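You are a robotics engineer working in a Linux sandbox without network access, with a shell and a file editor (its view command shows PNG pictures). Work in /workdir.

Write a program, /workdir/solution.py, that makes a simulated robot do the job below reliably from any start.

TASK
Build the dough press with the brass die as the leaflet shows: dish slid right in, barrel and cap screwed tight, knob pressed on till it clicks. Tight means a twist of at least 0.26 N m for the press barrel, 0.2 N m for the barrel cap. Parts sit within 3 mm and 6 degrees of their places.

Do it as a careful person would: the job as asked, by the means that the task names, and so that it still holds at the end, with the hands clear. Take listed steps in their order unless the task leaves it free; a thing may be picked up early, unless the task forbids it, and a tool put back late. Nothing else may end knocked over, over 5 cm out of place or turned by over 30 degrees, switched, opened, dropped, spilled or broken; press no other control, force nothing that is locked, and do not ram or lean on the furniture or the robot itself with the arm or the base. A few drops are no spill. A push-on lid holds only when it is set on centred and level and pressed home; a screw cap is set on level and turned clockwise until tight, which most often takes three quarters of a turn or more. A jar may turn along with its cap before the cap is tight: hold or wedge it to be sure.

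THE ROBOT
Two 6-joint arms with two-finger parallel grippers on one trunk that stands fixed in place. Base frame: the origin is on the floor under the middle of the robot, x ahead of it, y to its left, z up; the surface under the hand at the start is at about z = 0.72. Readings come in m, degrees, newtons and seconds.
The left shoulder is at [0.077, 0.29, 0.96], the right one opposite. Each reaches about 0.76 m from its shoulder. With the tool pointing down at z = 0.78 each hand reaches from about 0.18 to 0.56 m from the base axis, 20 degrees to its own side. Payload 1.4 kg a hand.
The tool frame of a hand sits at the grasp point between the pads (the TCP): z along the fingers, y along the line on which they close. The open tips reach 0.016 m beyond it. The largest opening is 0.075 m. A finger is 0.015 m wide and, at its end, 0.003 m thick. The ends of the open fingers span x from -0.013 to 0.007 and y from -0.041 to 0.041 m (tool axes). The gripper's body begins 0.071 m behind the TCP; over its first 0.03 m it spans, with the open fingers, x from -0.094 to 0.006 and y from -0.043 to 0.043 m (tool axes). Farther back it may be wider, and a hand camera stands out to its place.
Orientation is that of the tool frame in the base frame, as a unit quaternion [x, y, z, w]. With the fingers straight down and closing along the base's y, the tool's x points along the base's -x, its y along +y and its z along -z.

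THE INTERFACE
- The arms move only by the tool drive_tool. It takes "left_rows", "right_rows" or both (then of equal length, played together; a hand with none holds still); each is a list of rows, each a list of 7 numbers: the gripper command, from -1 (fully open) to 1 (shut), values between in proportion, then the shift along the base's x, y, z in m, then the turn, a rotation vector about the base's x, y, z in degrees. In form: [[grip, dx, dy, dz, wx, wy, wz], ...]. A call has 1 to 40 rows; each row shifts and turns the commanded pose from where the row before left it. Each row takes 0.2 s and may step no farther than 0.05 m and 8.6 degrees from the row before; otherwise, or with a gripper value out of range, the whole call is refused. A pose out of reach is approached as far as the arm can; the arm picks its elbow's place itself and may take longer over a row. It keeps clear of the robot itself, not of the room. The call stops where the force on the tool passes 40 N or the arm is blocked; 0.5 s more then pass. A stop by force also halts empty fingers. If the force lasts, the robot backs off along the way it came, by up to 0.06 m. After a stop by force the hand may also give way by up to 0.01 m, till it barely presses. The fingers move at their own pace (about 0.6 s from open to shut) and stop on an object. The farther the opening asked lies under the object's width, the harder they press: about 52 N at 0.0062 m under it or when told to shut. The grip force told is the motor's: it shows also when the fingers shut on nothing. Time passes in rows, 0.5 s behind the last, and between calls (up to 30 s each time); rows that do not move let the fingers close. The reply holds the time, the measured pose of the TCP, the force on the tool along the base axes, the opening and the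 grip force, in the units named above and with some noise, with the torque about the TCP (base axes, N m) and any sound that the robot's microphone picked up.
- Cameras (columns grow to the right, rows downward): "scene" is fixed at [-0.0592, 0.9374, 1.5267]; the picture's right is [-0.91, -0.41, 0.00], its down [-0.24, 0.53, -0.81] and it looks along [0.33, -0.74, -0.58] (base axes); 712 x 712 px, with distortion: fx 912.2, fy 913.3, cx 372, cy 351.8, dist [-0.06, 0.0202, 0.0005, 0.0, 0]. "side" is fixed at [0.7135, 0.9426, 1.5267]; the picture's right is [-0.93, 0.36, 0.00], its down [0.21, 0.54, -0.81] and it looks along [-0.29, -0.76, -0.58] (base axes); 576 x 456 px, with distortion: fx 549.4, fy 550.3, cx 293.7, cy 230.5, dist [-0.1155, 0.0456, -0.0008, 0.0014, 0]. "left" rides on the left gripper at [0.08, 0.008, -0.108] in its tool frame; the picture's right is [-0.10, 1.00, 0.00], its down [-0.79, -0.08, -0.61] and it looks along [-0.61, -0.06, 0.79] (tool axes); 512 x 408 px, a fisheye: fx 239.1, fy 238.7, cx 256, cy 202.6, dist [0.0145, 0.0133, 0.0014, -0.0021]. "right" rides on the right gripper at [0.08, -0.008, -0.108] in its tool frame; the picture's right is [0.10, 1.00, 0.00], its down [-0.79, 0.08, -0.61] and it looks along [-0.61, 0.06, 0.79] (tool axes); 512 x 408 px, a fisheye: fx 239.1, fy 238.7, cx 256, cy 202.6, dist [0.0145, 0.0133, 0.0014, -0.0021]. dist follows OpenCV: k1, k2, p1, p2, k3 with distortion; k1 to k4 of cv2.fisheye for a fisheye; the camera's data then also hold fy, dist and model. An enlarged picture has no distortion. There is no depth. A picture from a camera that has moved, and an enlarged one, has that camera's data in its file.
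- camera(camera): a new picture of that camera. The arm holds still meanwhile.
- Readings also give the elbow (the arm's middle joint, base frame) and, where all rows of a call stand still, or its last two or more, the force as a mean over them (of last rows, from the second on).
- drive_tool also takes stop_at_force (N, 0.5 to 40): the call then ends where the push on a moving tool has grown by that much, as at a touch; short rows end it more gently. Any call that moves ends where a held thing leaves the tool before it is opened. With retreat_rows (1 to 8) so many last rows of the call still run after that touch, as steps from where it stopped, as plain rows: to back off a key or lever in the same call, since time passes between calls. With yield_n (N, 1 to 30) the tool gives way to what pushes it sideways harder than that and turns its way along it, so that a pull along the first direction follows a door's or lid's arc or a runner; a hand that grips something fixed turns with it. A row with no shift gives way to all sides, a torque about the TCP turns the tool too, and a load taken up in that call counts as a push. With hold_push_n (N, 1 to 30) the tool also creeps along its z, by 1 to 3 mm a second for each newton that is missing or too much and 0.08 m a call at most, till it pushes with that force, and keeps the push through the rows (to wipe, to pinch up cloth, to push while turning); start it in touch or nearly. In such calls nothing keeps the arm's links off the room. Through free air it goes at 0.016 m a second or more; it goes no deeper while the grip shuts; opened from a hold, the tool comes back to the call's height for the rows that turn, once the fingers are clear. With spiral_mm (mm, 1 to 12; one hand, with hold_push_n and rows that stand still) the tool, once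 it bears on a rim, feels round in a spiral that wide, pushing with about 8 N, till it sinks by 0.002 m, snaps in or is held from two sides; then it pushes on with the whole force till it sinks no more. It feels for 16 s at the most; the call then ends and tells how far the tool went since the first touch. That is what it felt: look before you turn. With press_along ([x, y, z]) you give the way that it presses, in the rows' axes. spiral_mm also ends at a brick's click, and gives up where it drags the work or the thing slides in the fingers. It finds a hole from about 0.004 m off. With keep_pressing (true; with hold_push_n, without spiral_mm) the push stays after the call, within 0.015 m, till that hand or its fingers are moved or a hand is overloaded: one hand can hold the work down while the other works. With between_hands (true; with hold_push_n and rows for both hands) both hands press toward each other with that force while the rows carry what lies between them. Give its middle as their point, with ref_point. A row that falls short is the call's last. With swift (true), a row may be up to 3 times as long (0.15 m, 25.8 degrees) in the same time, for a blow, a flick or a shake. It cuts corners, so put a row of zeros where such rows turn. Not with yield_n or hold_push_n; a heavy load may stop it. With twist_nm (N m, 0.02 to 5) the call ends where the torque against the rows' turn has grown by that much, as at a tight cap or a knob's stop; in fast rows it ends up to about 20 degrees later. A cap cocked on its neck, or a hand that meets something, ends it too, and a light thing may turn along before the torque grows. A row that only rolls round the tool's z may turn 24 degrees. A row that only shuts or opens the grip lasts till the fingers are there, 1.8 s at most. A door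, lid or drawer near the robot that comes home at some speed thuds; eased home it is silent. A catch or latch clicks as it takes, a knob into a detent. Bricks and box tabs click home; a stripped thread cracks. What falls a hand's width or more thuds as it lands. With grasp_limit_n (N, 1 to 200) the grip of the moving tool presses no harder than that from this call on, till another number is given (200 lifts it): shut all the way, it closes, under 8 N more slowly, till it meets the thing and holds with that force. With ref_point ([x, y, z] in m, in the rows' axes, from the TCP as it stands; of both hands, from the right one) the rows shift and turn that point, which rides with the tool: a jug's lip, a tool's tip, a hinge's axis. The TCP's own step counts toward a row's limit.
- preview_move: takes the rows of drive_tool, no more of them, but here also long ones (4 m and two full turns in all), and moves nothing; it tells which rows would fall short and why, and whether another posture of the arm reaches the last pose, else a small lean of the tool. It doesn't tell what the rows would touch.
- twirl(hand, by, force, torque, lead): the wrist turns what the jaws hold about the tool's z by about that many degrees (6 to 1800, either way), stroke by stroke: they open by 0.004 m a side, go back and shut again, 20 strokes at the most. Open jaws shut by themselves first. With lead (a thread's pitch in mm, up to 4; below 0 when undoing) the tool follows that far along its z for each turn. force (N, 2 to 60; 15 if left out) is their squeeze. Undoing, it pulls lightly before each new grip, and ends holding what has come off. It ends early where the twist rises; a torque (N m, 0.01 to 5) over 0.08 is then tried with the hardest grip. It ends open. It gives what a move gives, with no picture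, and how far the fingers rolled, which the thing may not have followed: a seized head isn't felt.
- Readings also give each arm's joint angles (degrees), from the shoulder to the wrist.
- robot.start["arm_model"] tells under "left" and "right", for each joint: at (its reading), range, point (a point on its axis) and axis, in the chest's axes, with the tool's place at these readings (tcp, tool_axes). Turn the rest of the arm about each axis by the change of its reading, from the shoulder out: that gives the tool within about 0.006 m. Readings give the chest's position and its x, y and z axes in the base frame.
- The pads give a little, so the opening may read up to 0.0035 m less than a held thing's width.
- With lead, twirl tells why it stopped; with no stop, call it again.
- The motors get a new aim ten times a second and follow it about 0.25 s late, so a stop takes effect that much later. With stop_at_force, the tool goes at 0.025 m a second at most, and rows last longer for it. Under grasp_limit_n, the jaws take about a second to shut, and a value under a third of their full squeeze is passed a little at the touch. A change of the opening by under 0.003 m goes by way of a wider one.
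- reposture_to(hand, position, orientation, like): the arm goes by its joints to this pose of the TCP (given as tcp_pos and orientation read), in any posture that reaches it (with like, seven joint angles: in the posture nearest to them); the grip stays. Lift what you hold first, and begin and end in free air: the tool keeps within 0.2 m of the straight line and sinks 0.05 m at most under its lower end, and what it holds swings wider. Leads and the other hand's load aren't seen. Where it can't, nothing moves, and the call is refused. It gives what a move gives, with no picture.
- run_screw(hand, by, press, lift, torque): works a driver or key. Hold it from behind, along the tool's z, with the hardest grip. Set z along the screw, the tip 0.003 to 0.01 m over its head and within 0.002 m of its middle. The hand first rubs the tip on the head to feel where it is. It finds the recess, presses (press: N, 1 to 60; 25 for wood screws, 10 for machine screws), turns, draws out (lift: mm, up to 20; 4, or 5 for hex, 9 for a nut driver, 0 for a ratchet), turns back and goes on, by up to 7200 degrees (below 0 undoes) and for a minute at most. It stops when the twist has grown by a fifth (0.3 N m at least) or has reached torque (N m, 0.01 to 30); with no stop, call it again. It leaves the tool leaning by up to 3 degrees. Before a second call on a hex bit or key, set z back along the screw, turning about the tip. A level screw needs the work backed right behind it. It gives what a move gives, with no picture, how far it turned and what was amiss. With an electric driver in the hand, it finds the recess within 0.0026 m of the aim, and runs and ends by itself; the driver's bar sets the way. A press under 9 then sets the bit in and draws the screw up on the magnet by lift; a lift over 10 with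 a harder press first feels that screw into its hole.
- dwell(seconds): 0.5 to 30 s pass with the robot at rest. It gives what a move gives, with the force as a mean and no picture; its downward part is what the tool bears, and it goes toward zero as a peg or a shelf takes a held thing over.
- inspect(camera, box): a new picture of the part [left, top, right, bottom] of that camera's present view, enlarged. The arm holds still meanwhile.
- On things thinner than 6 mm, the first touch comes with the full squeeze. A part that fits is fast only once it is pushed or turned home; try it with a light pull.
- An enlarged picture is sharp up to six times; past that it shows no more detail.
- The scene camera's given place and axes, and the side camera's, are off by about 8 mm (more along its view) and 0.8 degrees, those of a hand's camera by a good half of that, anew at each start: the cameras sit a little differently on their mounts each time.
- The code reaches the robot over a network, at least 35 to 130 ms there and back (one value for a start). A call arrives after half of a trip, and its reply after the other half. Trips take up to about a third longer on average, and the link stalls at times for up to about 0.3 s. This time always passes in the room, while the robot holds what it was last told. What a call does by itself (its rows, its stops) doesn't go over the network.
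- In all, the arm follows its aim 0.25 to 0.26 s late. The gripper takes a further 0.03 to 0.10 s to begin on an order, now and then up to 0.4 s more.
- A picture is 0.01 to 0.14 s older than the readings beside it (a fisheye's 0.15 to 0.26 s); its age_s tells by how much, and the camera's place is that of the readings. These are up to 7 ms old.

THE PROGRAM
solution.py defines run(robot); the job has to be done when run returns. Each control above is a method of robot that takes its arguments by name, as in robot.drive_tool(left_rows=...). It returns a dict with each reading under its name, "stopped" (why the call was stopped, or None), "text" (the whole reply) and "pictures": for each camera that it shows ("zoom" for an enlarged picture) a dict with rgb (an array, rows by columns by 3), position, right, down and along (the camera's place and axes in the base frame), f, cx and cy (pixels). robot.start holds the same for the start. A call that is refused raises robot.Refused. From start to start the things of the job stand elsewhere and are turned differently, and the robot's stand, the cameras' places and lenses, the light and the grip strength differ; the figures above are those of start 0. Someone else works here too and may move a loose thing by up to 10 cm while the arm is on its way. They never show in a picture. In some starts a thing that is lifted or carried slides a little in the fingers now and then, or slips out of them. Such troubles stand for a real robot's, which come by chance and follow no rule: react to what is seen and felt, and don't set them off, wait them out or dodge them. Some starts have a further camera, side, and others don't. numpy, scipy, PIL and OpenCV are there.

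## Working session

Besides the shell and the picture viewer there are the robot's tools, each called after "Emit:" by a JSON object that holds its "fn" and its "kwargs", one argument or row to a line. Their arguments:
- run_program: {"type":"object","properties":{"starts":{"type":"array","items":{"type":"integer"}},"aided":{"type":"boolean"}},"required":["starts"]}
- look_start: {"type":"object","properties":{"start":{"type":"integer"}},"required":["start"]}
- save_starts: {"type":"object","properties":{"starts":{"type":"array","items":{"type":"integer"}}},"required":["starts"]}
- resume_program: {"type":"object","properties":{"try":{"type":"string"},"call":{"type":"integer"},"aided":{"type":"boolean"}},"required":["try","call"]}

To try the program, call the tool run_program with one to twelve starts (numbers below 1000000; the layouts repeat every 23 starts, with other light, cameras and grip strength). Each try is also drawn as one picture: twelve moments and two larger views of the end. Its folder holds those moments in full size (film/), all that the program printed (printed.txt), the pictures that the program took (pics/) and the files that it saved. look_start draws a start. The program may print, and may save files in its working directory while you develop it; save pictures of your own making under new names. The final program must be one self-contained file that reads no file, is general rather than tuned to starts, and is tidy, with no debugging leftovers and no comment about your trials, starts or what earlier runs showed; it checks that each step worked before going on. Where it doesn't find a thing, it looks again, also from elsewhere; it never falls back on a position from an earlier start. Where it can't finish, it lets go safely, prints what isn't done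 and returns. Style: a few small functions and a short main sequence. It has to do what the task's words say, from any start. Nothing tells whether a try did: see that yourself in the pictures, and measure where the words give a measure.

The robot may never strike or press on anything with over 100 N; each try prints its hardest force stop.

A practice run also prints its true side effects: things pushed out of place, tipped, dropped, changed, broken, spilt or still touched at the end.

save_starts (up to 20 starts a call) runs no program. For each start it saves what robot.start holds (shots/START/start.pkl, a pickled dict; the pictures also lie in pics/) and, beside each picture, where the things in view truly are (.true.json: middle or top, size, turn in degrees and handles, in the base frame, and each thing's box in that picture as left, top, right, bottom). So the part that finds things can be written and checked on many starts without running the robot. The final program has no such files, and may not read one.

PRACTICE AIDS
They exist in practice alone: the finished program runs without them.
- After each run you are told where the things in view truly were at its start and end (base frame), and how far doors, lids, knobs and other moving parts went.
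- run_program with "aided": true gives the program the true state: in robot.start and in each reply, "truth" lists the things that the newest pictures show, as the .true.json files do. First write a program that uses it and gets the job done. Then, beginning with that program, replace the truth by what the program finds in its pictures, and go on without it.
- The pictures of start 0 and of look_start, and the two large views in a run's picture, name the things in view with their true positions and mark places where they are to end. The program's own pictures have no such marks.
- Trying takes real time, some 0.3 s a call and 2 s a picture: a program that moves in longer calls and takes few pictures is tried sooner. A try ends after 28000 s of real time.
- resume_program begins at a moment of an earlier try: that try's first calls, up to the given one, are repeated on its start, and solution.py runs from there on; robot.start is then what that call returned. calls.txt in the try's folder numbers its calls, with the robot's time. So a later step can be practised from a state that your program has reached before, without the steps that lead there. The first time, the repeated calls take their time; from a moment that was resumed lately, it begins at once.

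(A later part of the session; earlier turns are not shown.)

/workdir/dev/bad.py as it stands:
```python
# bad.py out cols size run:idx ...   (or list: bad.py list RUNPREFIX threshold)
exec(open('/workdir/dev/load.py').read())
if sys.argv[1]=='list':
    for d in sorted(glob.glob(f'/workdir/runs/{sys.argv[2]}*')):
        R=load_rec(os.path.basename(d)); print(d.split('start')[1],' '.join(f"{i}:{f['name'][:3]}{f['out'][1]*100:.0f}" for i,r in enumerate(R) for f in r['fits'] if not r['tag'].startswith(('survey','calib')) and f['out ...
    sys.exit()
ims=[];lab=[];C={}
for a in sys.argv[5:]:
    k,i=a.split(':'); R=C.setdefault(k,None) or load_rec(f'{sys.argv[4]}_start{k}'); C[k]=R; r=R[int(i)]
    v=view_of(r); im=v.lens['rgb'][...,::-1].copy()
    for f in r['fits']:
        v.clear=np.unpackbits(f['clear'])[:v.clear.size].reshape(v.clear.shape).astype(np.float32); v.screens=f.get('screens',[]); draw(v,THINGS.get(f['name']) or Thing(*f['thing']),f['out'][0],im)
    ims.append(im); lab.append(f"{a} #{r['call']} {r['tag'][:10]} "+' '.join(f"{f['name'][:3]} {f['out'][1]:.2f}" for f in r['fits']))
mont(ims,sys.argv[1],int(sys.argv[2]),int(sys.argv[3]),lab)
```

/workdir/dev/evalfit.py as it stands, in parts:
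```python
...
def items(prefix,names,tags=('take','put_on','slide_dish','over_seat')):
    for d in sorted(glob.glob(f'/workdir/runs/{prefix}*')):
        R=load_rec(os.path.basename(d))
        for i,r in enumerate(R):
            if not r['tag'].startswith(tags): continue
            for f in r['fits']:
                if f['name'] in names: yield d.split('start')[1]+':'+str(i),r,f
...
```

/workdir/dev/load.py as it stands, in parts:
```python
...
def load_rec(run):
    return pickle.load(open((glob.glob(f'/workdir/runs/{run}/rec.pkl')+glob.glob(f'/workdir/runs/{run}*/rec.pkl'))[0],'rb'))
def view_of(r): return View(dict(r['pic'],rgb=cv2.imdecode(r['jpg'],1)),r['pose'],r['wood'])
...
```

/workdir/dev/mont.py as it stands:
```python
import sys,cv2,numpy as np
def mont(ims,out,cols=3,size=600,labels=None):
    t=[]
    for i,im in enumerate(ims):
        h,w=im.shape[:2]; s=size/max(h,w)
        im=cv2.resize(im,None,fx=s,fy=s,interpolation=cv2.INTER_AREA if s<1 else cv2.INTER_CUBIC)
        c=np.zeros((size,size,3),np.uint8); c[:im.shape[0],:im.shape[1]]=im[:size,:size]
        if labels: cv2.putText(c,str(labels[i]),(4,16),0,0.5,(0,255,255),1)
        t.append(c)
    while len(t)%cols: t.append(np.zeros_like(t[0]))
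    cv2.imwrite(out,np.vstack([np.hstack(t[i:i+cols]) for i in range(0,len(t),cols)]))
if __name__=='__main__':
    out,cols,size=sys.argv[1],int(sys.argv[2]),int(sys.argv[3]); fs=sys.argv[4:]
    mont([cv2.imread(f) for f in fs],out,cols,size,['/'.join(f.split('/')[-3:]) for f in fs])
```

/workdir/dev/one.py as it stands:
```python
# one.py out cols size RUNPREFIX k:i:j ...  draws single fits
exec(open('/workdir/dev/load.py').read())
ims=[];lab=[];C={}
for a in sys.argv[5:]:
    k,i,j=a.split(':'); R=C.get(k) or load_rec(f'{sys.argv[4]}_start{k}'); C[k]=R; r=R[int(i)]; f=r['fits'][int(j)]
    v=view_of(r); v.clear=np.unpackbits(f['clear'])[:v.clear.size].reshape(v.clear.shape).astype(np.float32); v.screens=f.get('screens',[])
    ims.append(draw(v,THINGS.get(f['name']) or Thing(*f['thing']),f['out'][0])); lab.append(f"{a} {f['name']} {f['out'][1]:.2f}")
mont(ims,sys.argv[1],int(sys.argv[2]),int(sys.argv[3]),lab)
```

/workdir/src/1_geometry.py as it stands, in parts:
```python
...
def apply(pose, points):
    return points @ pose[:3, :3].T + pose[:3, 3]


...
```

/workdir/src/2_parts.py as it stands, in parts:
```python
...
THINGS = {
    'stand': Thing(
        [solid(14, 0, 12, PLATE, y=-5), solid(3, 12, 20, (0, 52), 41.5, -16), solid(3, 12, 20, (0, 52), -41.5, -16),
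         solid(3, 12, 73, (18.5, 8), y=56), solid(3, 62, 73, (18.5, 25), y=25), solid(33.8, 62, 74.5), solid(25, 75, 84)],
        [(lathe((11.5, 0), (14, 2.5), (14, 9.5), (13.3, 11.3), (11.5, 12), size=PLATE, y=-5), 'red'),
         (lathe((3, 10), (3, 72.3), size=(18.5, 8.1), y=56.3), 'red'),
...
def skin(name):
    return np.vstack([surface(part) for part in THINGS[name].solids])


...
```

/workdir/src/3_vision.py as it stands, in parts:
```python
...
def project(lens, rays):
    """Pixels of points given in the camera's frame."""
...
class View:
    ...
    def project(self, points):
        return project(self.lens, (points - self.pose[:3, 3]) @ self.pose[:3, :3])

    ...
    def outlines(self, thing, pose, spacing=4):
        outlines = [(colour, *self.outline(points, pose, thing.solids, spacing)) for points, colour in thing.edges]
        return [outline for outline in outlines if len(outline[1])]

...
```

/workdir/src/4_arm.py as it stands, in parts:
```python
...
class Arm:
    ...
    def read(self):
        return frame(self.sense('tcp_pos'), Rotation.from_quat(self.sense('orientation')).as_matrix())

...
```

```bash
cd /workdir && python3 dev/sq.py 019_start11 "take cap" 100 -v | cut -c1-150 | sed -n '8,100p'
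```

```text
#384 r n3 p [507,-157,747] F [0.3,-0.4,-0.6] T [0.01,-0.04,-0.02] gap 74.7 0.0
pic 65 cap 0.64 moved [-0.6 1 1.1 0.1 -0.7 0] err [-5 2.7 -0.5]
#386 r n4 p [516,-152,740] F [1.3,-0.9,1.6] T [0.0,0.07,0.08] gap 74.7 0.2
#387 r n3 p [514,-154,738] F [-0.3,0.6,0.2] T [-0.02,0.03,0.03] gap 74.7 0.0
#388 r n3 p [513,-153,736] F [0.4,0.3,-0.2] T [-0.04,0.02,0.0] gap 74.7 0.0
#389 r n3 p [513,-153,736] F [-0.3,-0.6,0.2] T [0.0,0.01,0.0] gap 74.7 0.1
#390 r n3 p [513,-154,735] F [0.0,-0.4,-0.1] T [0.0,-0.03,0.01] gap 74.7 0.0
#391 r n3 p [512,-153,734] F [0.2,0.0,0.8] T [0.02,0.02,0.04] gap 74.7 0.0
#392 r n3 p [512,-154,734] F [-0.1,0.1,-0.3] T [0.0,0.0,0.0] gap 74.7 0.1
#393 r n3 p [512,-154,734] F [0.0,0.4,-0.6] T [-0.02,-0.03,-0.03] gap 74.7 0.1
#394 r n3 {grasp_limit_n: 50} p [512,-154,734] F [0.1,0.6,0.4] T [0.02,-0.02,-0.03] gap 54.5 46.3
#395 r n6 p [511,-154,761] F [0.6,-0.1,-1.1] T [0.04,-0.05,-0.04] gap 54.5 45.8
== put_on
#396 r n20 p [579,13,994] F [1.1,0.7,-0.5] T [-0.02,0.02,-0.05] gap 54.5 46.1
pic 66 cap 0.70 moved [1.6 0.8 0.7 -0.7 0.5 0] err [-0.7 1.4 0.5]
pic 66 press 0.88 moved [-0.4 1.8 -0.3 0.2 0 0.8]
#398 r n5 p [578,17,971] F [1.6,0.3,0.6] T [-0.02,0.01,0.01] gap 54.5 46.1
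#399 r n3 p [579,16,973] F [-1.6,0.3,-1.0] T [-0.04,0.02,0.01] gap 54.5 45.6
pic 67 cap 0.58 moved [-0.5 -0.3 0.8 1.1 -1.4 0] err [0.1 -0.2 0.8]
pic 68 cap 0.89 moved [-9.4 -5.3 1.4 -0.2 0.6 0] err [-8.7 -5.1 1.5]
pic 68 press 0.82 moved [-0.3 -0.3 0.2 -0.1 0.3 -0.5]
SLID cap [6 0 -9 0 1 0]
#402 r n3 p [584,19,980] F [-1.0,-2.0,-1.0] T [0.0,-0.04,0.06] gap 54.5 46.3
#403 r n3 p [585,20,970] F [-1.7,-1.8,-1.2] T [0.01,0.0,0.01] gap 54.5 46.3
#404 r n3 p [587,21,970] F [-1.2,-0.9,-0.5] T [0.01,0.02,0.0] gap 54.5 45.8
#405 r n3 p [588,21,968] F [-1.6,-0.9,-0.3] T [0.0,-0.02,-0.01] gap 54.5 46.2 h51.6[1 0.1 0] s [5 2 -1]
#406 r n3 p [588,21,965] F [-0.5,0.4,-0.1] T [-0.01,0.02,0.02] gap 54.5 45.6 h48.2[0.8 0.3 0] s [5 2 -1]
#407 r n3 p [587,21,959] F [1.3,-0.1,0.7] T [-0.02,0.04,0.03] gap 54.5 45.4 h42.5[0 0.2 0] s [5 2 0]
#408 r n3 p [588,21,956] F [1.3,-0.2,0.9] T [-0.01,0.03,-0.06] gap 54.5 45.7 h39.2[1 0.5 0] s [4 2 0]
#409 r n3 p [590,23,956] F [1.4,0.5,0.7] T [-0.01,0.03,-0.02] gap 54.5 46.0 h40.0[3.4 2 0] s [2 0 -5]
#410 r n3 p [589,22,956] F [1.1,0.8,1.4] T [-0.02,0.02,-0.03] gap 54.5 46.1 h39.4[2.9 1.5 0] s [0 -1 -8]
#411 r n3 p [589,22,956] F [0.2,0.9,1.8] T [-0.02,-0.01,0.01] gap 54.5 46.1 h39.3[2.2 1.5 0] s [-1 -2 -12]
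#412 r n4 p [586,20,956] F [-1.5,-1.0,-0.3] T [0.02,-0.02,-0.03] gap 54.5 45.6 h39.4[-1 -0.5 0] s [5 2 0]; L39.3
pic 69 cap 0.60 moved [8.6 4.9 -0.7 0.8 -1.4 0] err [0.7 -0.9 1.6]
pic 70 cap 0.59 moved [5.7 3.4 -3.7 -4.1 7.9 0] err [-2.3 -2.4 -1.3]
pic 70 press 0.82 moved [0.5 -0.2 -0.2 -0.1 0.2 -0.1]
SLID cap [-1 0 7 0 9 0]
#415 r n3 p [585,19,956] F [1.3,1.2,-0.3] T [0.03,-0.04,-0.02] gap 54.5 45.8
#416 r n3 p [580,16,956] F [1.8,1.7,0.8] T [-0.01,0.04,-0.03] gap 54.5 46.0
#417 r n3 p [579,16,954] F [-1.1,0.4,-0.2] T [-0.01,-0.01,0.02] gap 54.5 45.8
#418 r n3 p [579,16,953] F [1.8,-0.3,-0.2] T [-0.04,0.05,0.0] gap 54.5 46.0
#419 r n3 p [579,15,954] F [-0.6,-0.8,-0.9] T [0.01,-0.01,0.02] gap 54.5 45.2
#420 r n3 p [581,16,959] F [-0.8,-0.3,-0.5] T [0.02,0.03,0.0] gap 54.5 46.4
#421 r n3 p [581,16,959] F [0.3,0.2,-1.5] T [0.01,-0.02,0.02] gap 54.5 46.2
#422 r n3 p [580,16,956] F [0.5,0.3,-0.4] T [-0.01,0.05,0.03] gap 54.5 45.4 h37.4[0 -0.3 0] s [5 1 4]
#423 r n3 p [580,16,954] F [0.6,0.6,0.1] T [0.03,0.06,0.02] gap 54.5 45.4 h35.9[0.3 0.1 0] s [5 1 2]
#424 r n3 p [581,16,952] F [0.2,1.1,-0.4] T [0.01,0.04,-0.03] gap 54.5 45.6 h34.4[0.7 0.3 0] s [4 1 -1]
#425 r n3 p [580,16,949] F [0.0,0.0,0.0] T [0.0,0.06,-0.01] gap 54.5 45.0 h30.7[-0.2 -0.1 0] s [5 1 -1]
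#426 r n3 p [579,15,945] F [0.3,-0.2,-0.3] T [0.03,0.0,-0.02] gap 54.5 45.7 h26.5[-0.7 -0.5 0] s [5 1 -1]
#427 r n3 p [580,16,940] F [-0.3,-0.1,0.1] T [-0.02,0.06,-0.03] gap 54.5 46.3 h22.3[-0.1 0.3 0] s [5 1 -1]
#428 r n3 p [579,16,936] F [-0.7,-0.5,-0.8] T [0.0,0.04,-0.03] gap 54.5 45.5 h17.6[-1.1 -0.3 0] s [6 1 0]
#429 r n3 p [580,16,932] F [0.0,0.1,-0.3] T [-0.01,0.03,-0.03] gap 54.5 45.7 h14.0[-0.5 0.2 0] s [6 1 -1]
#430 r n3 p [580,16,929] F [0.1,0.4,-0.8] T [-0.02,0.03,-0.01] gap 54.5 45.8 h10.8[-0.1 0 0] s [6 1 -1]
#431 r n3 p [581,16,925] F [-0.9,-0.8,-0.2] T [0.0,0.04,0.0] gap 54.5 46.0 h6.8[0.7 -0.1 0] s [5 1 -1]
#432 r n3 p [581,16,924] F [-1.0,-0.6,0.9] T [-0.02,0.11,-0.02] gap 54.5 46.1 h6.2[1.4 0.5 0] s [4 1 -5]
#433 r n3 p [582,17,924] F [0.6,-0.4,1.7] T [-0.03,0.02,0.01] gap 54.5 45.4 h6.2[2.3 1.2 0] s [3 0 -9]
#434 r n3 p [583,18,923] F [0.7,1.0,1.0] T [-0.01,0.07,-0.03] gap 54.5 45.6 h5.6[3.7 2.2 0] s [0 -2 -12]
#435 r n4 p [582,17,924] F [-0.6,-0.6,-0.3] T [0.02,-0.03,-0.03] gap 54.5 46.1 h6.6[2.8 1.5 0] s [2 0 -2]; L5.6
pic 71 cap 0.46 moved [4.4 2.7 0.8 -0.9 1 0.1] err [3.2 1.8 5.4]
pic 72 cap 0.63 moved [10.6 6.1 1.4 -1.2 2 0] err [9.4 5.2 6]
pic 72 press 0.74 moved [0.2 -0.1 0.2 0.3 -0.3 0]
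SLID cap [-7 0 10 0 2 0]
MOVED plunger [0.59, 0.02, 0.88] 3.0 @ 437 -> [0.58, 0.01, 0.88] 2.0 tilt 5 @ 438
#438 r n4 p [570,11,918] F [0.4,-0.2,0.0] T [-0.01,-0.02,-0.02] gap 54.5 45.7
#439 r n3 p [569,9,922] F [1.8,0.9,0.3] T [0.01,0.02,0.0] gap 54.5 46.1
#440 r n3 p [569,9,925] F [0.7,0.4,-1.2] T [0.02,0.01,0.01] gap 54.5 45.9
#441 r n3 p [569,9,926] F [-0.4,0.1,-1.3] T [0.0,-0.02,-0.02] gap 54.5 46.3
#442 r n3 p [570,9,927] F [-0.4,-0.4,-0.4] T [0.02,0.0,0.0] gap 54.5 46.1
#443 r n3 p [570,9,927] F [0.7,0.9,-0.9] T [0.01,0.05,0.02] gap 54.5 45.7 h11.5[0.6 0.2 0] s [6 1 4]
#444 r n3 p [570,9,927] F [0.1,0.6,0.1] T [0.0,0.04,0.0] gap 54.5 45.9 h11.4[1.2 0.2 0] s [5 1 0]
#445 r n3 p [571,9,925] F [-0.5,0.5,0.0] T [0.0,0.0,0.02] gap 54.5 46.1 h9.7[1.4 0.2 0] s [4 1 -2]
#446 r n3 p [569,9,921] F [0.9,0.8,0.9] T [-0.01,0.04,0.01] gap 54.5 45.5 h5.0[-0.2 -0.1 0] s [5 1 -1]
#447 r n3 p [569,10,917] F [-0.9,-0.5,0.4] T [-0.02,0.06,0.01] gap 54.5 45.9 h1.7[-0.1 0.5 0] s [5 1 -2]
#448 r n3 p [570,10,917] F [-0.5,0.1,1.0] T [-0.04,0.08,0.0] gap 54.5 45.8 h1.6[0.5 0.7 0] s [4 1 -6]
#449 r n3 p [571,11,916] F [0.7,0.0,0.7] T [-0.04,0.03,0.01] gap 54.5 45.3 h0.8[2.2 1.9 0] s [3 -1 -9]
#450 r n3 p [572,11,915] F [0.6,0.7,1.8] T [0.0,0.05,-0.01] gap 54.5 45.9 h0.7[2.8 1.7 0] s [1 -2 -12]
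#451 r n4 p [571,11,916] F [-0.9,-0.9,-0.2] T [0.02,-0.04,-0.01] gap 54.5 45.7 h1.1[1.8 1.8 0] s [4 -1 -2]; L0.7 |sta [583,20,762] y-94 t0 |cap [581,1
#452 r n2 p [571,11,916] F [-0.1,0.0,-0.2] T [0.01,0.0,-0.01] gap 69.3 0.1
#453 r n9 p [550,-2,957] F [1.3,-0.3,-0.3] T [0.04,-0.05,0.0] gap 69.3 0.0
== over_seat cap
pic 73 cap 0.31 moved [-1.7 -1.3 9.6 0.9 -3.4 0] err [5.3 2.3 19.3]
pic 73 cap 0.73 moved [-4.5 -2.3 4.4 9.4 -19.9 0] err [2.5 1.4 14.2]
pic 73 press 0.95 moved [-0.7 -0.3 0.2 0.2 -0.5 -0.4]; -> inf
TROUBLE the cap does not lie in its place
== clear_hands
#455 r n7 p [531,-13,992] F [1.0,0.7,-0.2] T [-0.03,-0.02,0.03] gap 69.3 0.1
#456 r n19 p [291,-386,973] F [0.7,-0.3,0.6] T [0.01,0.05,-0.02] gap 69.3 0.0
#457 l n18 p [528,52,997] F [-1.6,0.9,-1.3] T [-0.01,-0.03,0.03] gap 74.8 0.1
== over_seat cap
pic 74 cap 0.34 moved [-5.6 -4.1 -1.5 3.8 -7.9 0] err [1.4 -0.4 8.3]
pic 74 cap 0.81 moved [-6.1 -1.9 2.8 8.5 -19.8 0] err [0.9 1.7 12.6]
pic 74 press 0.89 moved [-1 0.3 -1.9 -0.1 -0.2 0.3]; -> inf
== plan_round cap; cost cap 7.6; -> ['right', 'lean 50 yaw 113', 10]
```

```bash
cd /workdir && python3 dev/one.py v/a.png 4 400 019 6:101:0 6:102:0 6:103:0 6:104:0 11:66:0 11:67:0 11:68:0 11:69:0 11:70:0 11:71:0 11:72:0 11:73:1; cat dev/load.py dev/evalfit.py
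```

```text
import pickle,sys,glob,os
sys.path.insert(0,'/workdir/dev')
from mont import mont
for _f in sorted(glob.glob('/workdir/src/[1-9]_*.py')): exec(compile(open(_f).read(),_f,'exec'))
np.set_printoptions(precision=2,suppress=True,linewidth=200)
def fake(k):
    class R: start=pickle.load(open(f'/workdir/shots/{k}/start.pkl','rb'))
    return R
def draw(view,thing,T,im=None):
    im=view.lens['rgb'][...,::-1].copy() if im is None else im
    for c,_,u,n in view.outlines(thing,T,6):
        m,s=view.find_edges(c,u,n,3); ok=(abs(((m-u)*n).sum(1))<1)&(s>.06)
        for p,o in zip(u,ok):
            if np.abs(p).max()<5000: cv2.circle(im,(int(round(p[0]*16)),int(round(p[1]*16))),14,(0,255,0) if o else (255,0,255),-1,cv2.LINE_AA,4)
    return im
def load_rec(run):
    return pickle.load(open((glob.glob(f'/workdir/runs/{run}/rec.pkl')+glob.glob(f'/workdir/runs/{run}*/rec.pkl'))[0],'rb'))
def view_of(r): return View(dict(r['pic'],rgb=cv2.imdecode(r['jpg'],1)),r['pose'],r['wood'])
def mmdeg(v): return np.r_[v[:3]*1e3, np.degrees(v[3:])]
NAMES={'press stand':'stand','catch dish':'dish','stick die':'die','noodle die':'noodle die','press gasket':'gasket','gasket rest':'rest','press barrel':'barrel','press plunger':'plunger','barrel cap':'cap','palm knob':'knob','leaflet':'leaflet'}
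def true_places(items):
    out={}
    for t in items:
        if t['name'] in NAMES:
            T=frame([*t['centre'][:2],t['foot_top_z'][0]],spin(t['yaw']))
            out[NAMES[t['name']]]=T@frame([0,-.0965,0],spin(90)) if t['name']=='leaflet' else T@frame([0,.005,0]) if t['name']=='press stand' else T
    return out
def layout(k):
    import json
    items=[]
    for f in glob.glob(f'/workdir/shots/{k}/pics/*.true.json'): items+=json.load(open(f))['things']
    return true_places(items)
ORDER=['dish','die','gasket','barrel','plunger','cap','knob']
# evalfit.py RUNPREFIX names  -> refits the recorded close-up fits, and compares
exec(open('/workdir/dev/load.py').read())
import time
def items(prefix,names,tags=('take','put_on','slide_dish','over_seat')):
    for d in sorted(glob.glob(f'/workdir/runs/{prefix}*')):
        R=load_rec(os.path.basename(d))
        for i,r in enumerate(R):
            if not r['tag'].startswith(tags): continue
            for f in r['fits']:
                if f['name'] in names: yield d.split('start')[1]+':'+str(i),r,f
def setup(r,f):
    v=view_of(r); v.clear=np.unpackbits(f['clear'])[:v.clear.size].reshape(v.clear.shape).astype(np.float32)
    th=THINGS.get(f['name']) or Thing(*f['thing'])
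    if 'screens' in f: v.screens=f['screens']
    elif f['name']!='press':
        p=[g for g in r['fits'] if g['name']=='press']
        if p: v.screens=[(p[0]['out'][0],p[0]['thing'][0])]
    return v,th
if __name__=='__main__':
  for name in sys.argv[2].split(','):
    rows=[];t0=time.time();notes=[]
    for key,r,f in items(sys.argv[1],[name]):
        v,th=setup(r,f); p,s=v.fit(th,f['doubt'],*f['guesses']); d=mmdeg(offset(p,f['out'][0]))
        rows.append((f['out'][1],s))
        if s<.6 or abs(s-f['out'][1])>.08 or norm(d[:3])>1.5: notes.append(f"{key} {f['out'][1]*100:.0f}>{s*100:.0f} d{norm(d[:3]):.0f}")
    rows=np.array(rows)
    if len(rows): print(name,len(rows),'old %.2f new %.2f'%tuple(rows.mean(0)),'%.2fs'%((time.time()-t0)/len(rows)),' | '.join(notes))
```

View /workdir/v/a.png

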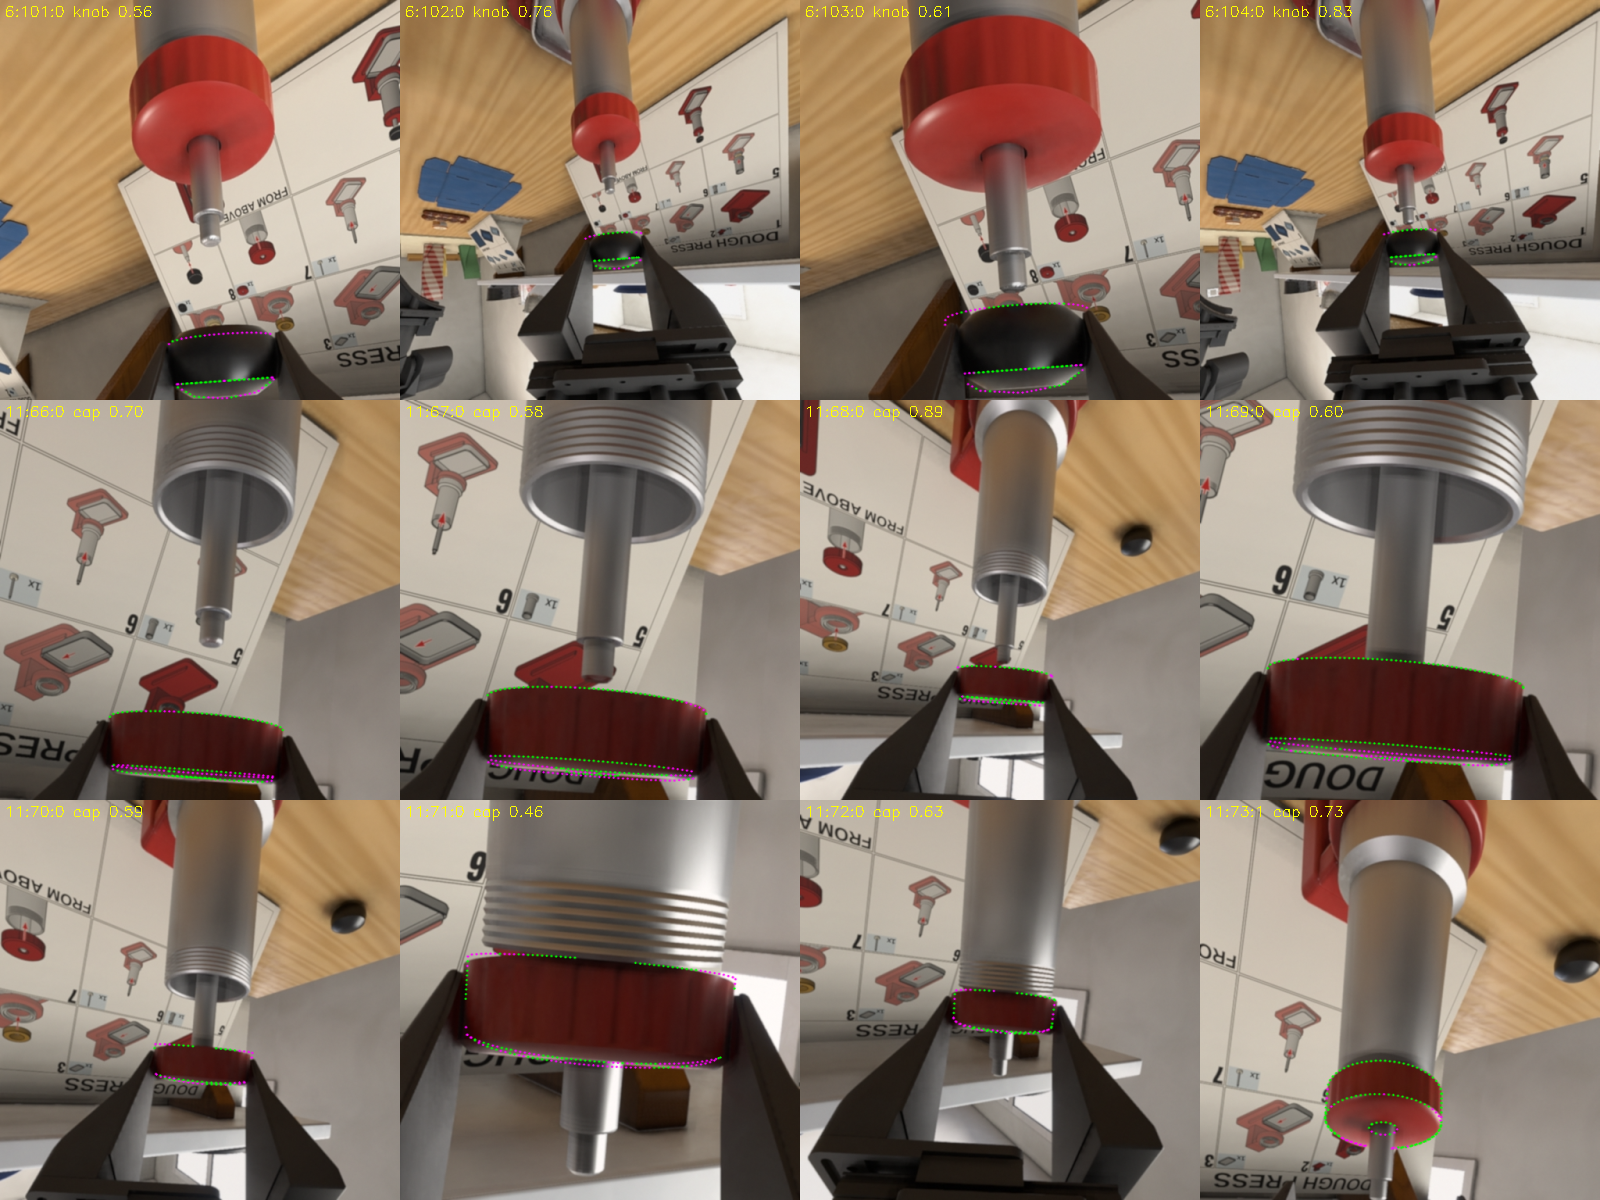

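```bash
cd /workdir && grep -B14 -A3 "TROUBLE the right hand has met" runs/019_start20/log.txt | sed -E 's/head pan.*//; s/ T \[[^]]*\]//' | cut -c1-170; echo; python3 dev/sq.py 019_start22 "slide_dish" 12 | cut -c1-330; echo;  python3 dev/sq.py 019_start17 "slide_dish" 11 | cut -c1-330
```

```text
#96 131.4 r n3  p [319.6, -25.7, 755.0] F [-6.4, -5.6, 23.0] gap 3.3 56.2  
   height -3.4 lateral [1.5 2.1 0. ] s [ -1.  -4. -34.]
#97 132.6 r n3  p [321.2, -24.9, 754.3] F [-5.5, -6.7, 25.2] gap 2.4 56.1  
   height -4.2 lateral [3.1 2.3 0. ] s [ -3.  -5. -38.]
#98 133.8 r n3  p [321.1, -24.2, 753.8] F [-5.4, -7.5, 27.1] gap 2.4 56.6  
   height -4.9 lateral [2.9 2.8 0. ] s [ -2.  -4. -41.]
#99 134.9 r n3  p [320.7, -24.4, 752.1] F [-7.5, -8.9, 30.2] gap 2.4 56.1  
   height -6.9 lateral [2.4 2.4 0. ] s [ -2.  -3. -43.]
#100 136.1 r n3  p [319.7, -24.7, 750.2] F [-6.6, -8.0, 32.6] gap 2.4 56.2  
   height -9.1 lateral [1.3 1.9 0. ] s [ -1.  -3. -46.]
#101 137.3 r n3  p [319.8, -24.6, 750.0] F [-7.3, -9.3, 34.3] gap 2.4 55.8  
   height -9.3 lateral [1.3 2.  0. ] s [ -2.  -4. -49.]
#102 138.2 r n3  p [318.4, -25.0, 756.7] F [0.4, -0.1, 2.9] gap 2.4 56.3 STOP stopped in row 2 (right hand): the force on the tool passed its limit at 42 N (the readings 
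   height -3.7 lateral [-0.5  1.2  0. ] s [ 0. -0. -0.]
TROUBLE the right hand has met something
== clear_hands
#103 141.6 r n14  p [253.2, -50.1, 766.2] F [0.5, 0.8, -2.5] gap 2.4 55.9  stops so far: 1, the hardest at 42 N
== set_down

== slide_dish (0, -0.09, 0.02) <34 dish .79 e[-2.1 1.1 4]> <34 press .75 m[-1.3 3.2 1.8]> <35 dish .71 e[-0.2 -3.2 1.1]> <35 press .76 m[0.6 -1.7 -0.4]>; L0.6; L1.4 |sta [472,6,762] y-78 t0 |dis [458,6,745] y-78 t5
== over_seat dish <36 dish .79 e[-0.9 -3.6 5.8]> <36 press .87 m[0.3 -1.5 .3]>; -> inf
TROUBLE the dish does not lie in its place
== clear_hands
== over_seat dish <37 dish .77 e[1.8 -2.3 .3]> <37 press .87 m[-0.5 -0.9 -1]>; -> 1.3
CHECKPOINT dish call 110
== plan_round die; cost die 2.5; -> ['left', 'lean 20 yaw -30', -5]
== take die <38 die .92 e[-1.2 .5 -1.3]> <39 die .95 e[-2.1 -0.9 -1.4]>
== put_on <40 die .97 e[0 1.2 1]> <40 press .87 m[0.1 .7 .8]> <41 die .91 e[-1.2 -1 -0.1]> <41 press .87 m[-0.4 -0.7 -0.1]>; L-0.7 |sta [472,6,762] y-78 t0 |die [477,7,808] y-133 t0
== over_seat die <42 die .84 e[0 .5 .8]> <42 press .85 m[0.5 .5 .2]>; -> 0.6
CHECKPOINT die call 144
== plan_round gasket; cost gasket 2.9; -> ['left', 'lean 20 yaw 27', -62]

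== slide_dish (-0.08, -0.02, 0.02) <36 dish .70 e[1.9 .1 0]> <36 press .92 m[-1.2 .9 .9]> <37 dish .59 e[1.5 .2 7.1]> <38 dish .81 e[-0.9 .6 2.8]> <38 press .83 m[-0.4 .5 1]>
SLID dish [4 0 -2 0 -3 0]; L6.1 <39 dish .75 e[0.6 -0.8 -0.8]> <39 press .75 m[0.2 -0.8 .7]>; L3.8; L0.7 |sta [376,-11,762] y103 t0 |dis [390,-9,751] y-76 t1
== over_seat dish <40 dish .68 e[0.1 -0.5 3.1]> <40 press .80 m[-0.9 .8 .1]>; -> inf
TROUBLE the dish does not lie in its place
== clear_hands
== over_seat dish <41 dish .69 e[1.5 0 2.7]> <41 press .74 m[0.6 .3 -1.2]>; -> inf
== plan_dish; cost dish 7.4; -> ('right', array([36., -41., 28]), 'lean 20', (-0.08, -0.02, 0.02))
== take dish <42 dish .56 e[0.4 -1.5 3]> <43 dish .70 e[0.6 -2.4 2]>
== slide_dish (-0.08, -0.02, 0.02) <44 dish .57 e[0.2 -3.7 1.5]> <45 dish .61 e[-0.2 -4.1 .2]> <45 press .81 m[1 -1.7 -0.3]> <46 dish .54 e[-3.2 .8 3.7]> <47 dish .69 e[0.2 1.3 -3.4]> <47 press .63 m[-0.5 .2 0]>
SLID dish [-1 0 6 0 -4 0]; L3.0; L1.3 |sta [376,-11,762] y103 t0 |dis [391,-9,753] y-76 t3
== over_seat dish <48 dish .68 e[-2.3 .1 1.7]> <48 press .65 m[-1.4 .8 1.5]>; -> 0.2
```

```bash
cd /workdir && python3 dev/sq.py 019_start1 | head -4 | cut -c1-900;  python3 dev/sq.py 019_start6 | head -4 | cut -c1-900; python3 dev/sq.py 019_start4 | grep -B3 -A4 "stand is not" | cut -c1-300; python3 dev/sq.py 019_start14 "take knob" 22 | cut -c1-260
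```

```text
== survey ['stand'] <1 press .74 m[9.7 -7.3 -8.8]> <1 press .75 m[0 0 0]>
== calibrate <2 tips .68 m[-4.4 2 -0.2]> <3 stand .82 e[-0.5 1.2 -6.4]>; worst 0.8 <4 tips .67 m[0 0 .1]> <5 stand .73 e[1.2 -3.4 1.5]>; worst 1.1 <6 stand .78 e[3.8 -2.3 2.2]>; worst 1.2 <7 stand .77 e[-2.2 -0.6 -1.7]>; worst 1.8 <8 stand .73 e[0 -0.8 -0.1]>; worst 1.9 <9 tips .69 m[-0.2 1.6 -2.8]> <10 stand .59 e[-9 1.9 -5.8]>; worst 2.0 <11 tips .67 m[0 0 0]> <12 stand .80 e[0.9 -1.9 -1.5]>; worst 2.1 <13 stand .71 e[3.8 2.9 2.1]>; worst 2.0 <14 stand .74 e[0.2 -0.3 2.3]>; worst 2.0 <15 stand .68 e[2.3 1.8 -1.6]>; worst 4.1
TROUBLE the right arm could not be calibrated
== clear_hands
== survey ['stand'] <1 press .63 m[2.6 -6.5 -6.3]> <1 press .64 m[0 0 0]>
== calibrate <2 tips .68 m[-1.9 6 1.3]> <3 stand .70 e[2 1.2 -5.3]>; worst 1.0 <4 tips .67 m[-0.1 0 .1]> <5 stand .61 e[-2.3 -0.7 1.7]>; worst 2.2 <6 stand .74 e[4.8 -1.1 3.6]>; worst 2.2 <7 stand .56 e[-1.3 -5.2 -6]>; worst 5.0 <8 stand .71 e[-2.8 1.5 1]>; worst 5.4
TROUBLE the left arm could not be calibrated
== clear_hands
== plan_dish; cost dish 3.3; -> ('right', array([36., -49., 28]), 'lean 25', (0, -0.09, 0.02))
== take dish <32 dish .81 e[8.3 1.2 -1.2]> <33 dish .74 e[8.6 3.2 -1.3]>
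== slide_dish (0, -0.09, 0.02) <34 dish .64 e[-1.3 -4.4 3.4]> <34 press .04 m[3.3 4.7 1.4]>
TROUBLE the stand is not where it was
== clear_hands
== set_down; cost table 0.0; L-0.8
== survey ['stand'] <36 press .70 m[8.8 5.8 -1]> <36 press .70 m[0.2 .1 -0.2]>
== plan_dish; cost dish 1.8; -> ('right', array([18., -61., 28]), 'lean 20', (0, -0.09, 0.02))
== take knob <66 knob .69 e[5.5 -2.5 .8]> <67 knob .62 e[5.4 -2.3 1.8]>
== put_on
#506 l n20 p [533,49,1020] F [3.4,-0.9,2.2] T [-0.06,0.09,-0.07] gap 0.0 40.2 STOP row 18 (left hand): the held thing left the tool; heard: thud row 18 (left hand): the held thing le
TROUBLE the knob is not between the fingers
== clear_hands
== over_seat knob <68 knob .29 e[-28.4 -152.6 220.8]> <68 knob .41 e[-48.4 -156.8 196.2]>; -> inf
== survey ['knob'] <70 noodle die .75 e[115.2 -146.8 12]> <70 knob .90 e[3.5 -2 -3.6]>
== plan_round knob; cost knob 4.6; -> ['left', 'lean 40 yaw -18', -15]
== take knob <71 knob .75 e[3.6 -3.2 1.1]> <72 knob .63 e[3.3 -3.1 1.8]>
== put_on <73 knob .56 e[-0.4 -1.1 2.2]> <74 knob .59 e[4.4 -4.7 .6]> <74 press .91 m[0.1 -1.9 -0.6]>
SLID knob [-3 0 5 0 -9 0] <75 knob .43 e[2.6 -1.4 4.7]> <76 knob .60 e[-0.5 .7 5.8]> <76 press .90 m[0.1 -0.2 .3]>
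SLID knob [3 0 -4 0 8 0]
#546 l n3 p [523,5,956] F [2.0,-1.5,1.4] T [0.02,0.06,0.01] gap 40.4 52.6 heard: snap; L1.8 |sta [522,0,762] y-82 t0 |kno [526,0,952] y172 t0
== over_seat knob <77 knob .71 e[0.4 0 1.3]> <77 press .87 m[-0.1 .5 -0.2]>; -> 1.6
CHECKPOINT knob call 550
END calls 551 cpu 68
```

```bash
cd /workdir && python3 dev/bad.py v/a.png 4 480 019 22:35 22:36 22:37 4:34 19:33 19:35 17:41 17:48
```

```text
(no output)
```

View /workdir/v/a.png

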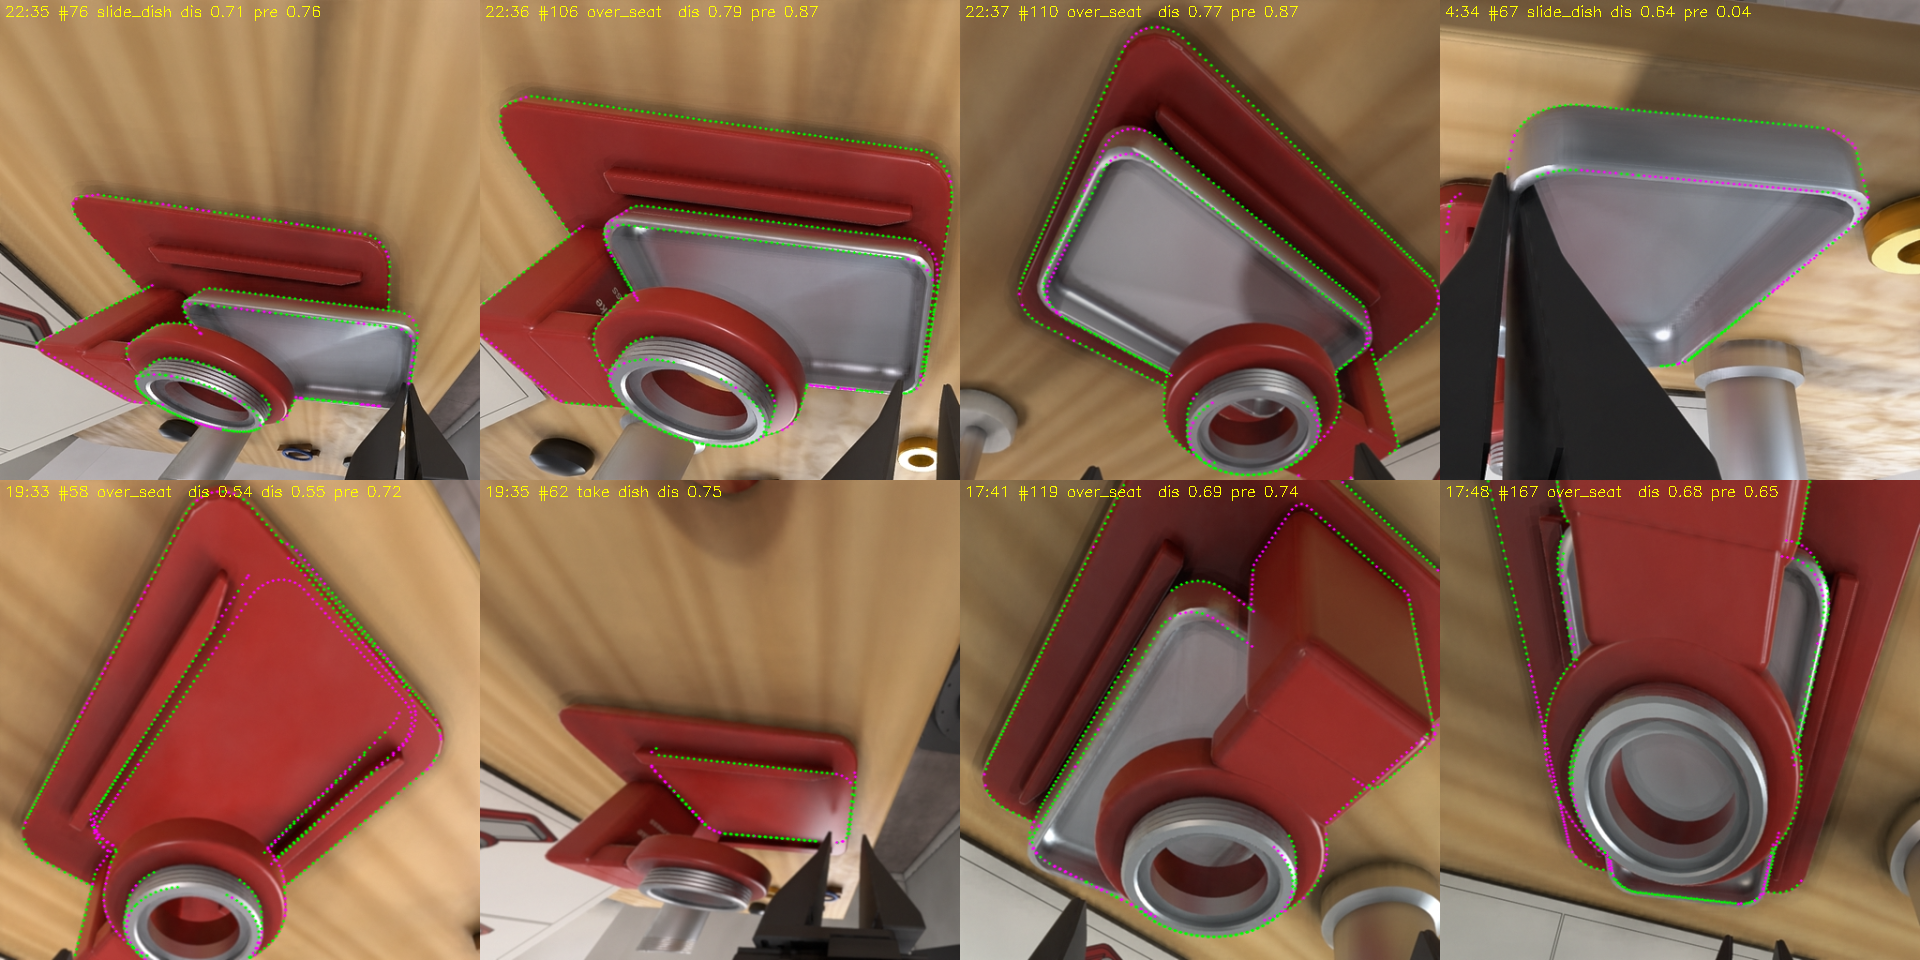

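```bash
cd /workdir && cat dev/scale.py dev/dims3.py; python3 - <<'E'
import json,glob
seen={}
for f in glob.glob('/workdir/shots/0/pics/*.true.json'):
    for t in json.load(open(f))['things']: seen[t['name']]=t
for n in ('catch dish','press stand','palm knob','barrel cap','stick die','press gasket','press barrel','press plunger'): print({k:v for k,v in seen[n].items() if k not in('box','centre','tilt','yaw')})
E
```

```text
# depth error of each part's fits against the truth (relative to the press if it is in the same picture)
exec(open('/workdir/dev/load.py').read())
from collections import defaultdict
S=defaultdict(list)
def tp(t,n): 
    T=frame([*t['centre'][:2],t['foot_top_z'][0]],spin(t['yaw'])); return T@frame([0,.005,0]) if n=='stand' else T
for pre in sys.argv[1:]:
  for d in sorted(glob.glob(f'/workdir/runs/{pre}*')):
    R=load_rec(os.path.basename(d))
    for r in R:
        if r['tag'].startswith(('survey','calib')) or not r['fits']: continue
        f=r['fits'][0]; n=f['name']; t=r['truth'].get(n)
        if not t or f['out'][1]<.6 or t['tilt']>2 or t['call']!=r['call'] and not r['tag'].startswith('take'): continue
        P=f['out'][0][:3,3]; T=tp(t,n)[:3,3]; kind='take'
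        if len(r['fits'])>1:
            g=r['fits'][1]; s0=g['thing'][0][0]; O=g['out'][0]@frame(s0[:3]-THINGS['stand'].solids[0][:3]); kind=r['tag'][:4]
            T=(O@inv(tp(r['truth']['stand'],'stand'))@tp(t,n))[:3,3]
        c=r['pose'][:3,3]; up=UP*min(THINGS[n].top,20)*MM/2; al=unit(T+up-c)
        S[n,kind].append(((P-T)@al/norm(T+up-c)*100,(P-T)[2]*1e3,f['out'][1]))
        S[n,'size']=[t['size']]
for n in ORDER:
    print(n,S[n,'size'],' | '.join(f"{k} n{len(v)} {np.median([x[0] for x in v]):.1f}%±{np.std([x[0] for x in v]):.1f} z{np.median([x[1] for x in v]):.1f} s{np.mean([x[2] for x in v]):.2f}" for (m,k),v in S.items() if m==n and k!='size'))
# fits a part's dimensions on pictures in which its true pose is known relative to the press
exec(open('/workdir/dev/load.py').read())
def tp(t,n): 
    T=frame([*t['centre'][:2],t['centre'][2]-t['size'][2]/2],spin(t['yaw'])); return T@frame([0,.005,0]) if n=='stand' else T
def gather(n,*pres,limit=24):
    V=[]
    for pre in pres:
      for d in sorted(glob.glob(f'/workdir/runs/{pre}*')):
        for r in load_rec(os.path.basename(d)):
            if len(r['fits'])!=2 or r['fits'][0]['name']!=n or r['tag'].startswith('survey'): continue
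            f,g=r['fits']; t=r['truth'].get(n)
            if not t or f['out'][1]<.6 or g['out'][1]<.7 or t['tilt']>2 or t['call']!=r['call'] or g['name']!='press': continue
            O=g['out'][0]@frame(g['thing'][0][0][:3]-THINGS['stand'].solids[0][:3]); T=O@inv(tp(r['truth']['stand'],'stand'))@tp(t,n)
            v=view_of(r); v.clear=np.unpackbits(f['clear'])[:v.clear.size].reshape(v.clear.shape).astype(np.float32); v.screens=f.get('screens') or [(g['out'][0],g['thing'][0])]
            if norm(T[:3,3]-f['out'][0][:3,3])<.008: V.append((v,frame(T[:3,3],f['out'][0][:3,:3]),f['out'][0],r['tag'][:4]))
    return V[::max(len(V)//limit,1)]
def dims(V,model,d0,bands=(4,3,3,2),w=0.7):
    keys=list(d0); d0=np.array([d0[k] for k in keys],float); dd=d0.copy(); M=lambda x:model(**dict(zip(keys,x)))
    D=np.array([.5e-3]*3+[.02,.02,.005]); Ts=[x[2] for x in V]; G=[x[1] for x in V]; X=np.zeros((len(V),6))
    from scipy.sparse import lil_matrix
    for W in bands:
        obs=[]; th=M(dd)
        for j,(v,*_) in enumerate(V):
            T=nudged(Ts[j],X[j])
            for m,(P,c) in enumerate(th.edges):
                q,u,n=v.outline(P,T,th.solids,8)
                if not len(q): continue
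                k=np.linalg.norm(q[:,None]-P[None],axis=2).argmin(1); mk,s=v.find_edges(c,u,n,W); ok=s>.08
                obs.append((j,m,k[ok],(q-P[k])[ok],n[ok],mk[ok]))
        own=np.concatenate([[j]*len(k) for j,m,k,*_ in obs]+[[-1]*len(dd)]+[[j]*6 for j in range(len(V))]).astype(int)
        sp=np.zeros((len(own),len(dd)+6*len(V)),bool); sp[:,:len(dd)]=1
        for j in range(len(V)): sp[own==j,len(dd)+6*j:len(dd)+6*j+6]=1
        nobs=len(own)-len(dd)-6*len(V)
        def res(z):
            Mm=M(z[:len(dd)]).edges; x=z[len(dd):].reshape(-1,6)*D; TT=[nudged(Ts[j],x[j]) for j in range(len(V))]
            e=np.concatenate([((V[j][0].project(apply(TT[j],Mm[m][0][k]+o))-u)*n).sum(1) for j,m,k,o,n,u in obs]); c=W/5
            return np.concatenate([np.sign(e)*c*np.sqrt(np.log1p((e/c)**2))*.6,(z[:len(dd)]-d0)*w]+[offset(T,g)/D for T,g in zip(TT,G)])
        s=least_squares(res,np.r_[dd,(X/D).ravel()],jac_sparsity=sp,diff_step=None,max_nfev=12); dd=s.x[:len(dd)]; X=s.x[len(dd):].reshape(-1,6)*D
    print(len(V),dict(zip(keys,dd.round(2).tolist()))); return M(dd)
def report(V,th):
    out=[]
    for v,T,F,tag in V:
        P,s=v.fit(th,doubt(4,4,2,.1),T); al=unit(T[:3,3]-v.pose[:3,3]); out.append((tag,s,(P-T)[:3,3]@al*1e3,np.degrees(np.arccos(-al[2]))))
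    print(' '.join('%s%.0f°:%.0f,%.1f'%(t[0],a,s*100,e) for t,s,e,a in out),'| mean %.2f %.2f'%tuple(np.mean([o[1:3] for o in out],0)))
{'name': 'catch dish', 'size': [0.075, 0.125, 0.018], 'foot_top_z': [0.72, 0.738]}
{'name': 'press stand', 'size': [0.12, 0.16, 0.085], 'foot_top_z': [0.72, 0.805]}
{'name': 'palm knob', 'size': [0.042, 0.042, 0.024], 'foot_top_z': [0.72, 0.744]}
{'name': 'barrel cap', 'size': [0.055, 0.055, 0.017], 'foot_top_z': [0.72, 0.737]}
{'name': 'stick die', 'size': [0.04, 0.04, 0.012], 'foot_top_z': [0.72, 0.732]}
{'name': 'press gasket', 'size': [0.05, 0.05, 0.004], 'foot_top_z': [0.732, 0.736]}
{'name': 'press barrel', 'size': [0.058, 0.058, 0.108], 'foot_top_z': [0.72, 0.828]}
{'name': 'press plunger', 'size': [0.04, 0.04, 0.135], 'foot_top_z': [0.72, 0.855]}
```

```bash
cd /workdir && python3 dev/scale.py 019 && cat > /tmp/k.py <<'E'
exec(open('/workdir/dev/load.py').read())
ims=[];lab=[]
for k,idx in (('14',(66,67,73,77)),('2',None),('3',None),('12',None)):
    R=load_rec('019_start'+k)
    if idx is None: idx=[i for i,r in enumerate(R) if r['fits'] and r['fits'][0]['name']=='knob' and not r['tag'].startswith('survey')]; idx=[idx[1],idx[2],idx[-1]][:3 if k!='12' else 2]
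    for i in idx:
        r=R[i]; f=r['fits'][0]; v=view_of(r); u=v.project(apply(f['out'][0],skin('knob'))); c=(u.min(0)+u.max(0))/2; h=np.ptp(u,axis=0).max()*.62
        M=np.array([[200/h,0,200-c[0]*200/h],[0,200/h,200-c[1]*200/h]])
        im=cv2.warpAffine(((v.rgb[...,::-1]/255)**.55*255).astype(np.uint8),M,(400,400),flags=cv2.INTER_CUBIC)
        for _,_,p,n in v.outlines(THINGS['knob'],f['out'][0],8):
            for q in p@M[:,:2].T+M[:,2]: cv2.circle(im,(int(q[0]),int(q[1])),1,(0,255,0),-1)
        ims.append(im[::-1,::-1].copy()); lab.append(f"{k}:{i} {f['out'][1]:.2f}")
mont(ims,'v/a.png',4,400,lab)
E
python3 /tmp/k.py
```

```text
dish [[0.075, 0.125, 0.018]] take n37 0.1%±32.4 z-2.1 s0.75 | slid n41 -0.7%±25.0 z0.7 s0.79 | over n11 -0.3%±26.3 z0.1 s0.79
die [[0.04, 0.04, 0.012]] take n20 1.6%±4.0 z-0.6 s0.92 | put_ n20 -0.5%±0.3 z0.5 s0.94 | over n10 -0.6%±0.4 z0.6 s0.81
gasket [[0.05, 0.05, 0.004]] take n20 1.8%±3.9 z-1.2 s0.92 | put_ n20 -0.2%±0.4 z0.3 s0.91 | over n10 0.1%±0.3 z-0.0 s0.84
barrel [[0.058, 0.058, 0.108]] take n22 1.4%±3.4 z-0.7 s0.86 | put_ n18 -0.2%±0.4 z0.6 s0.94 | over n27 -0.3%±0.4 z0.4 s0.90
plunger [[0.04, 0.04, 0.135]] take n18 0.4%±2.1 z-1.0 s0.90 | put_ n19 -0.7%±0.4 z1.2 s0.91 | over n9 -0.0%±0.4 z-0.1 s0.89
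cap [[0.055, 0.055, 0.017]] take n19 -0.5%±3.3 z-0.5 s0.84 | put_ n20 -0.8%±1.3 z1.2 s0.82 | over n24 -0.3%±0.3 z0.9 s0.94
knob [[0.042, 0.042, 0.024]] take n16 1.7%±4.9 z0.1 s0.79 | put_ n12 -0.5%±3.7 z2.6 s0.71 | over n7 0.1%±0.2 z1.3 s0.86
```

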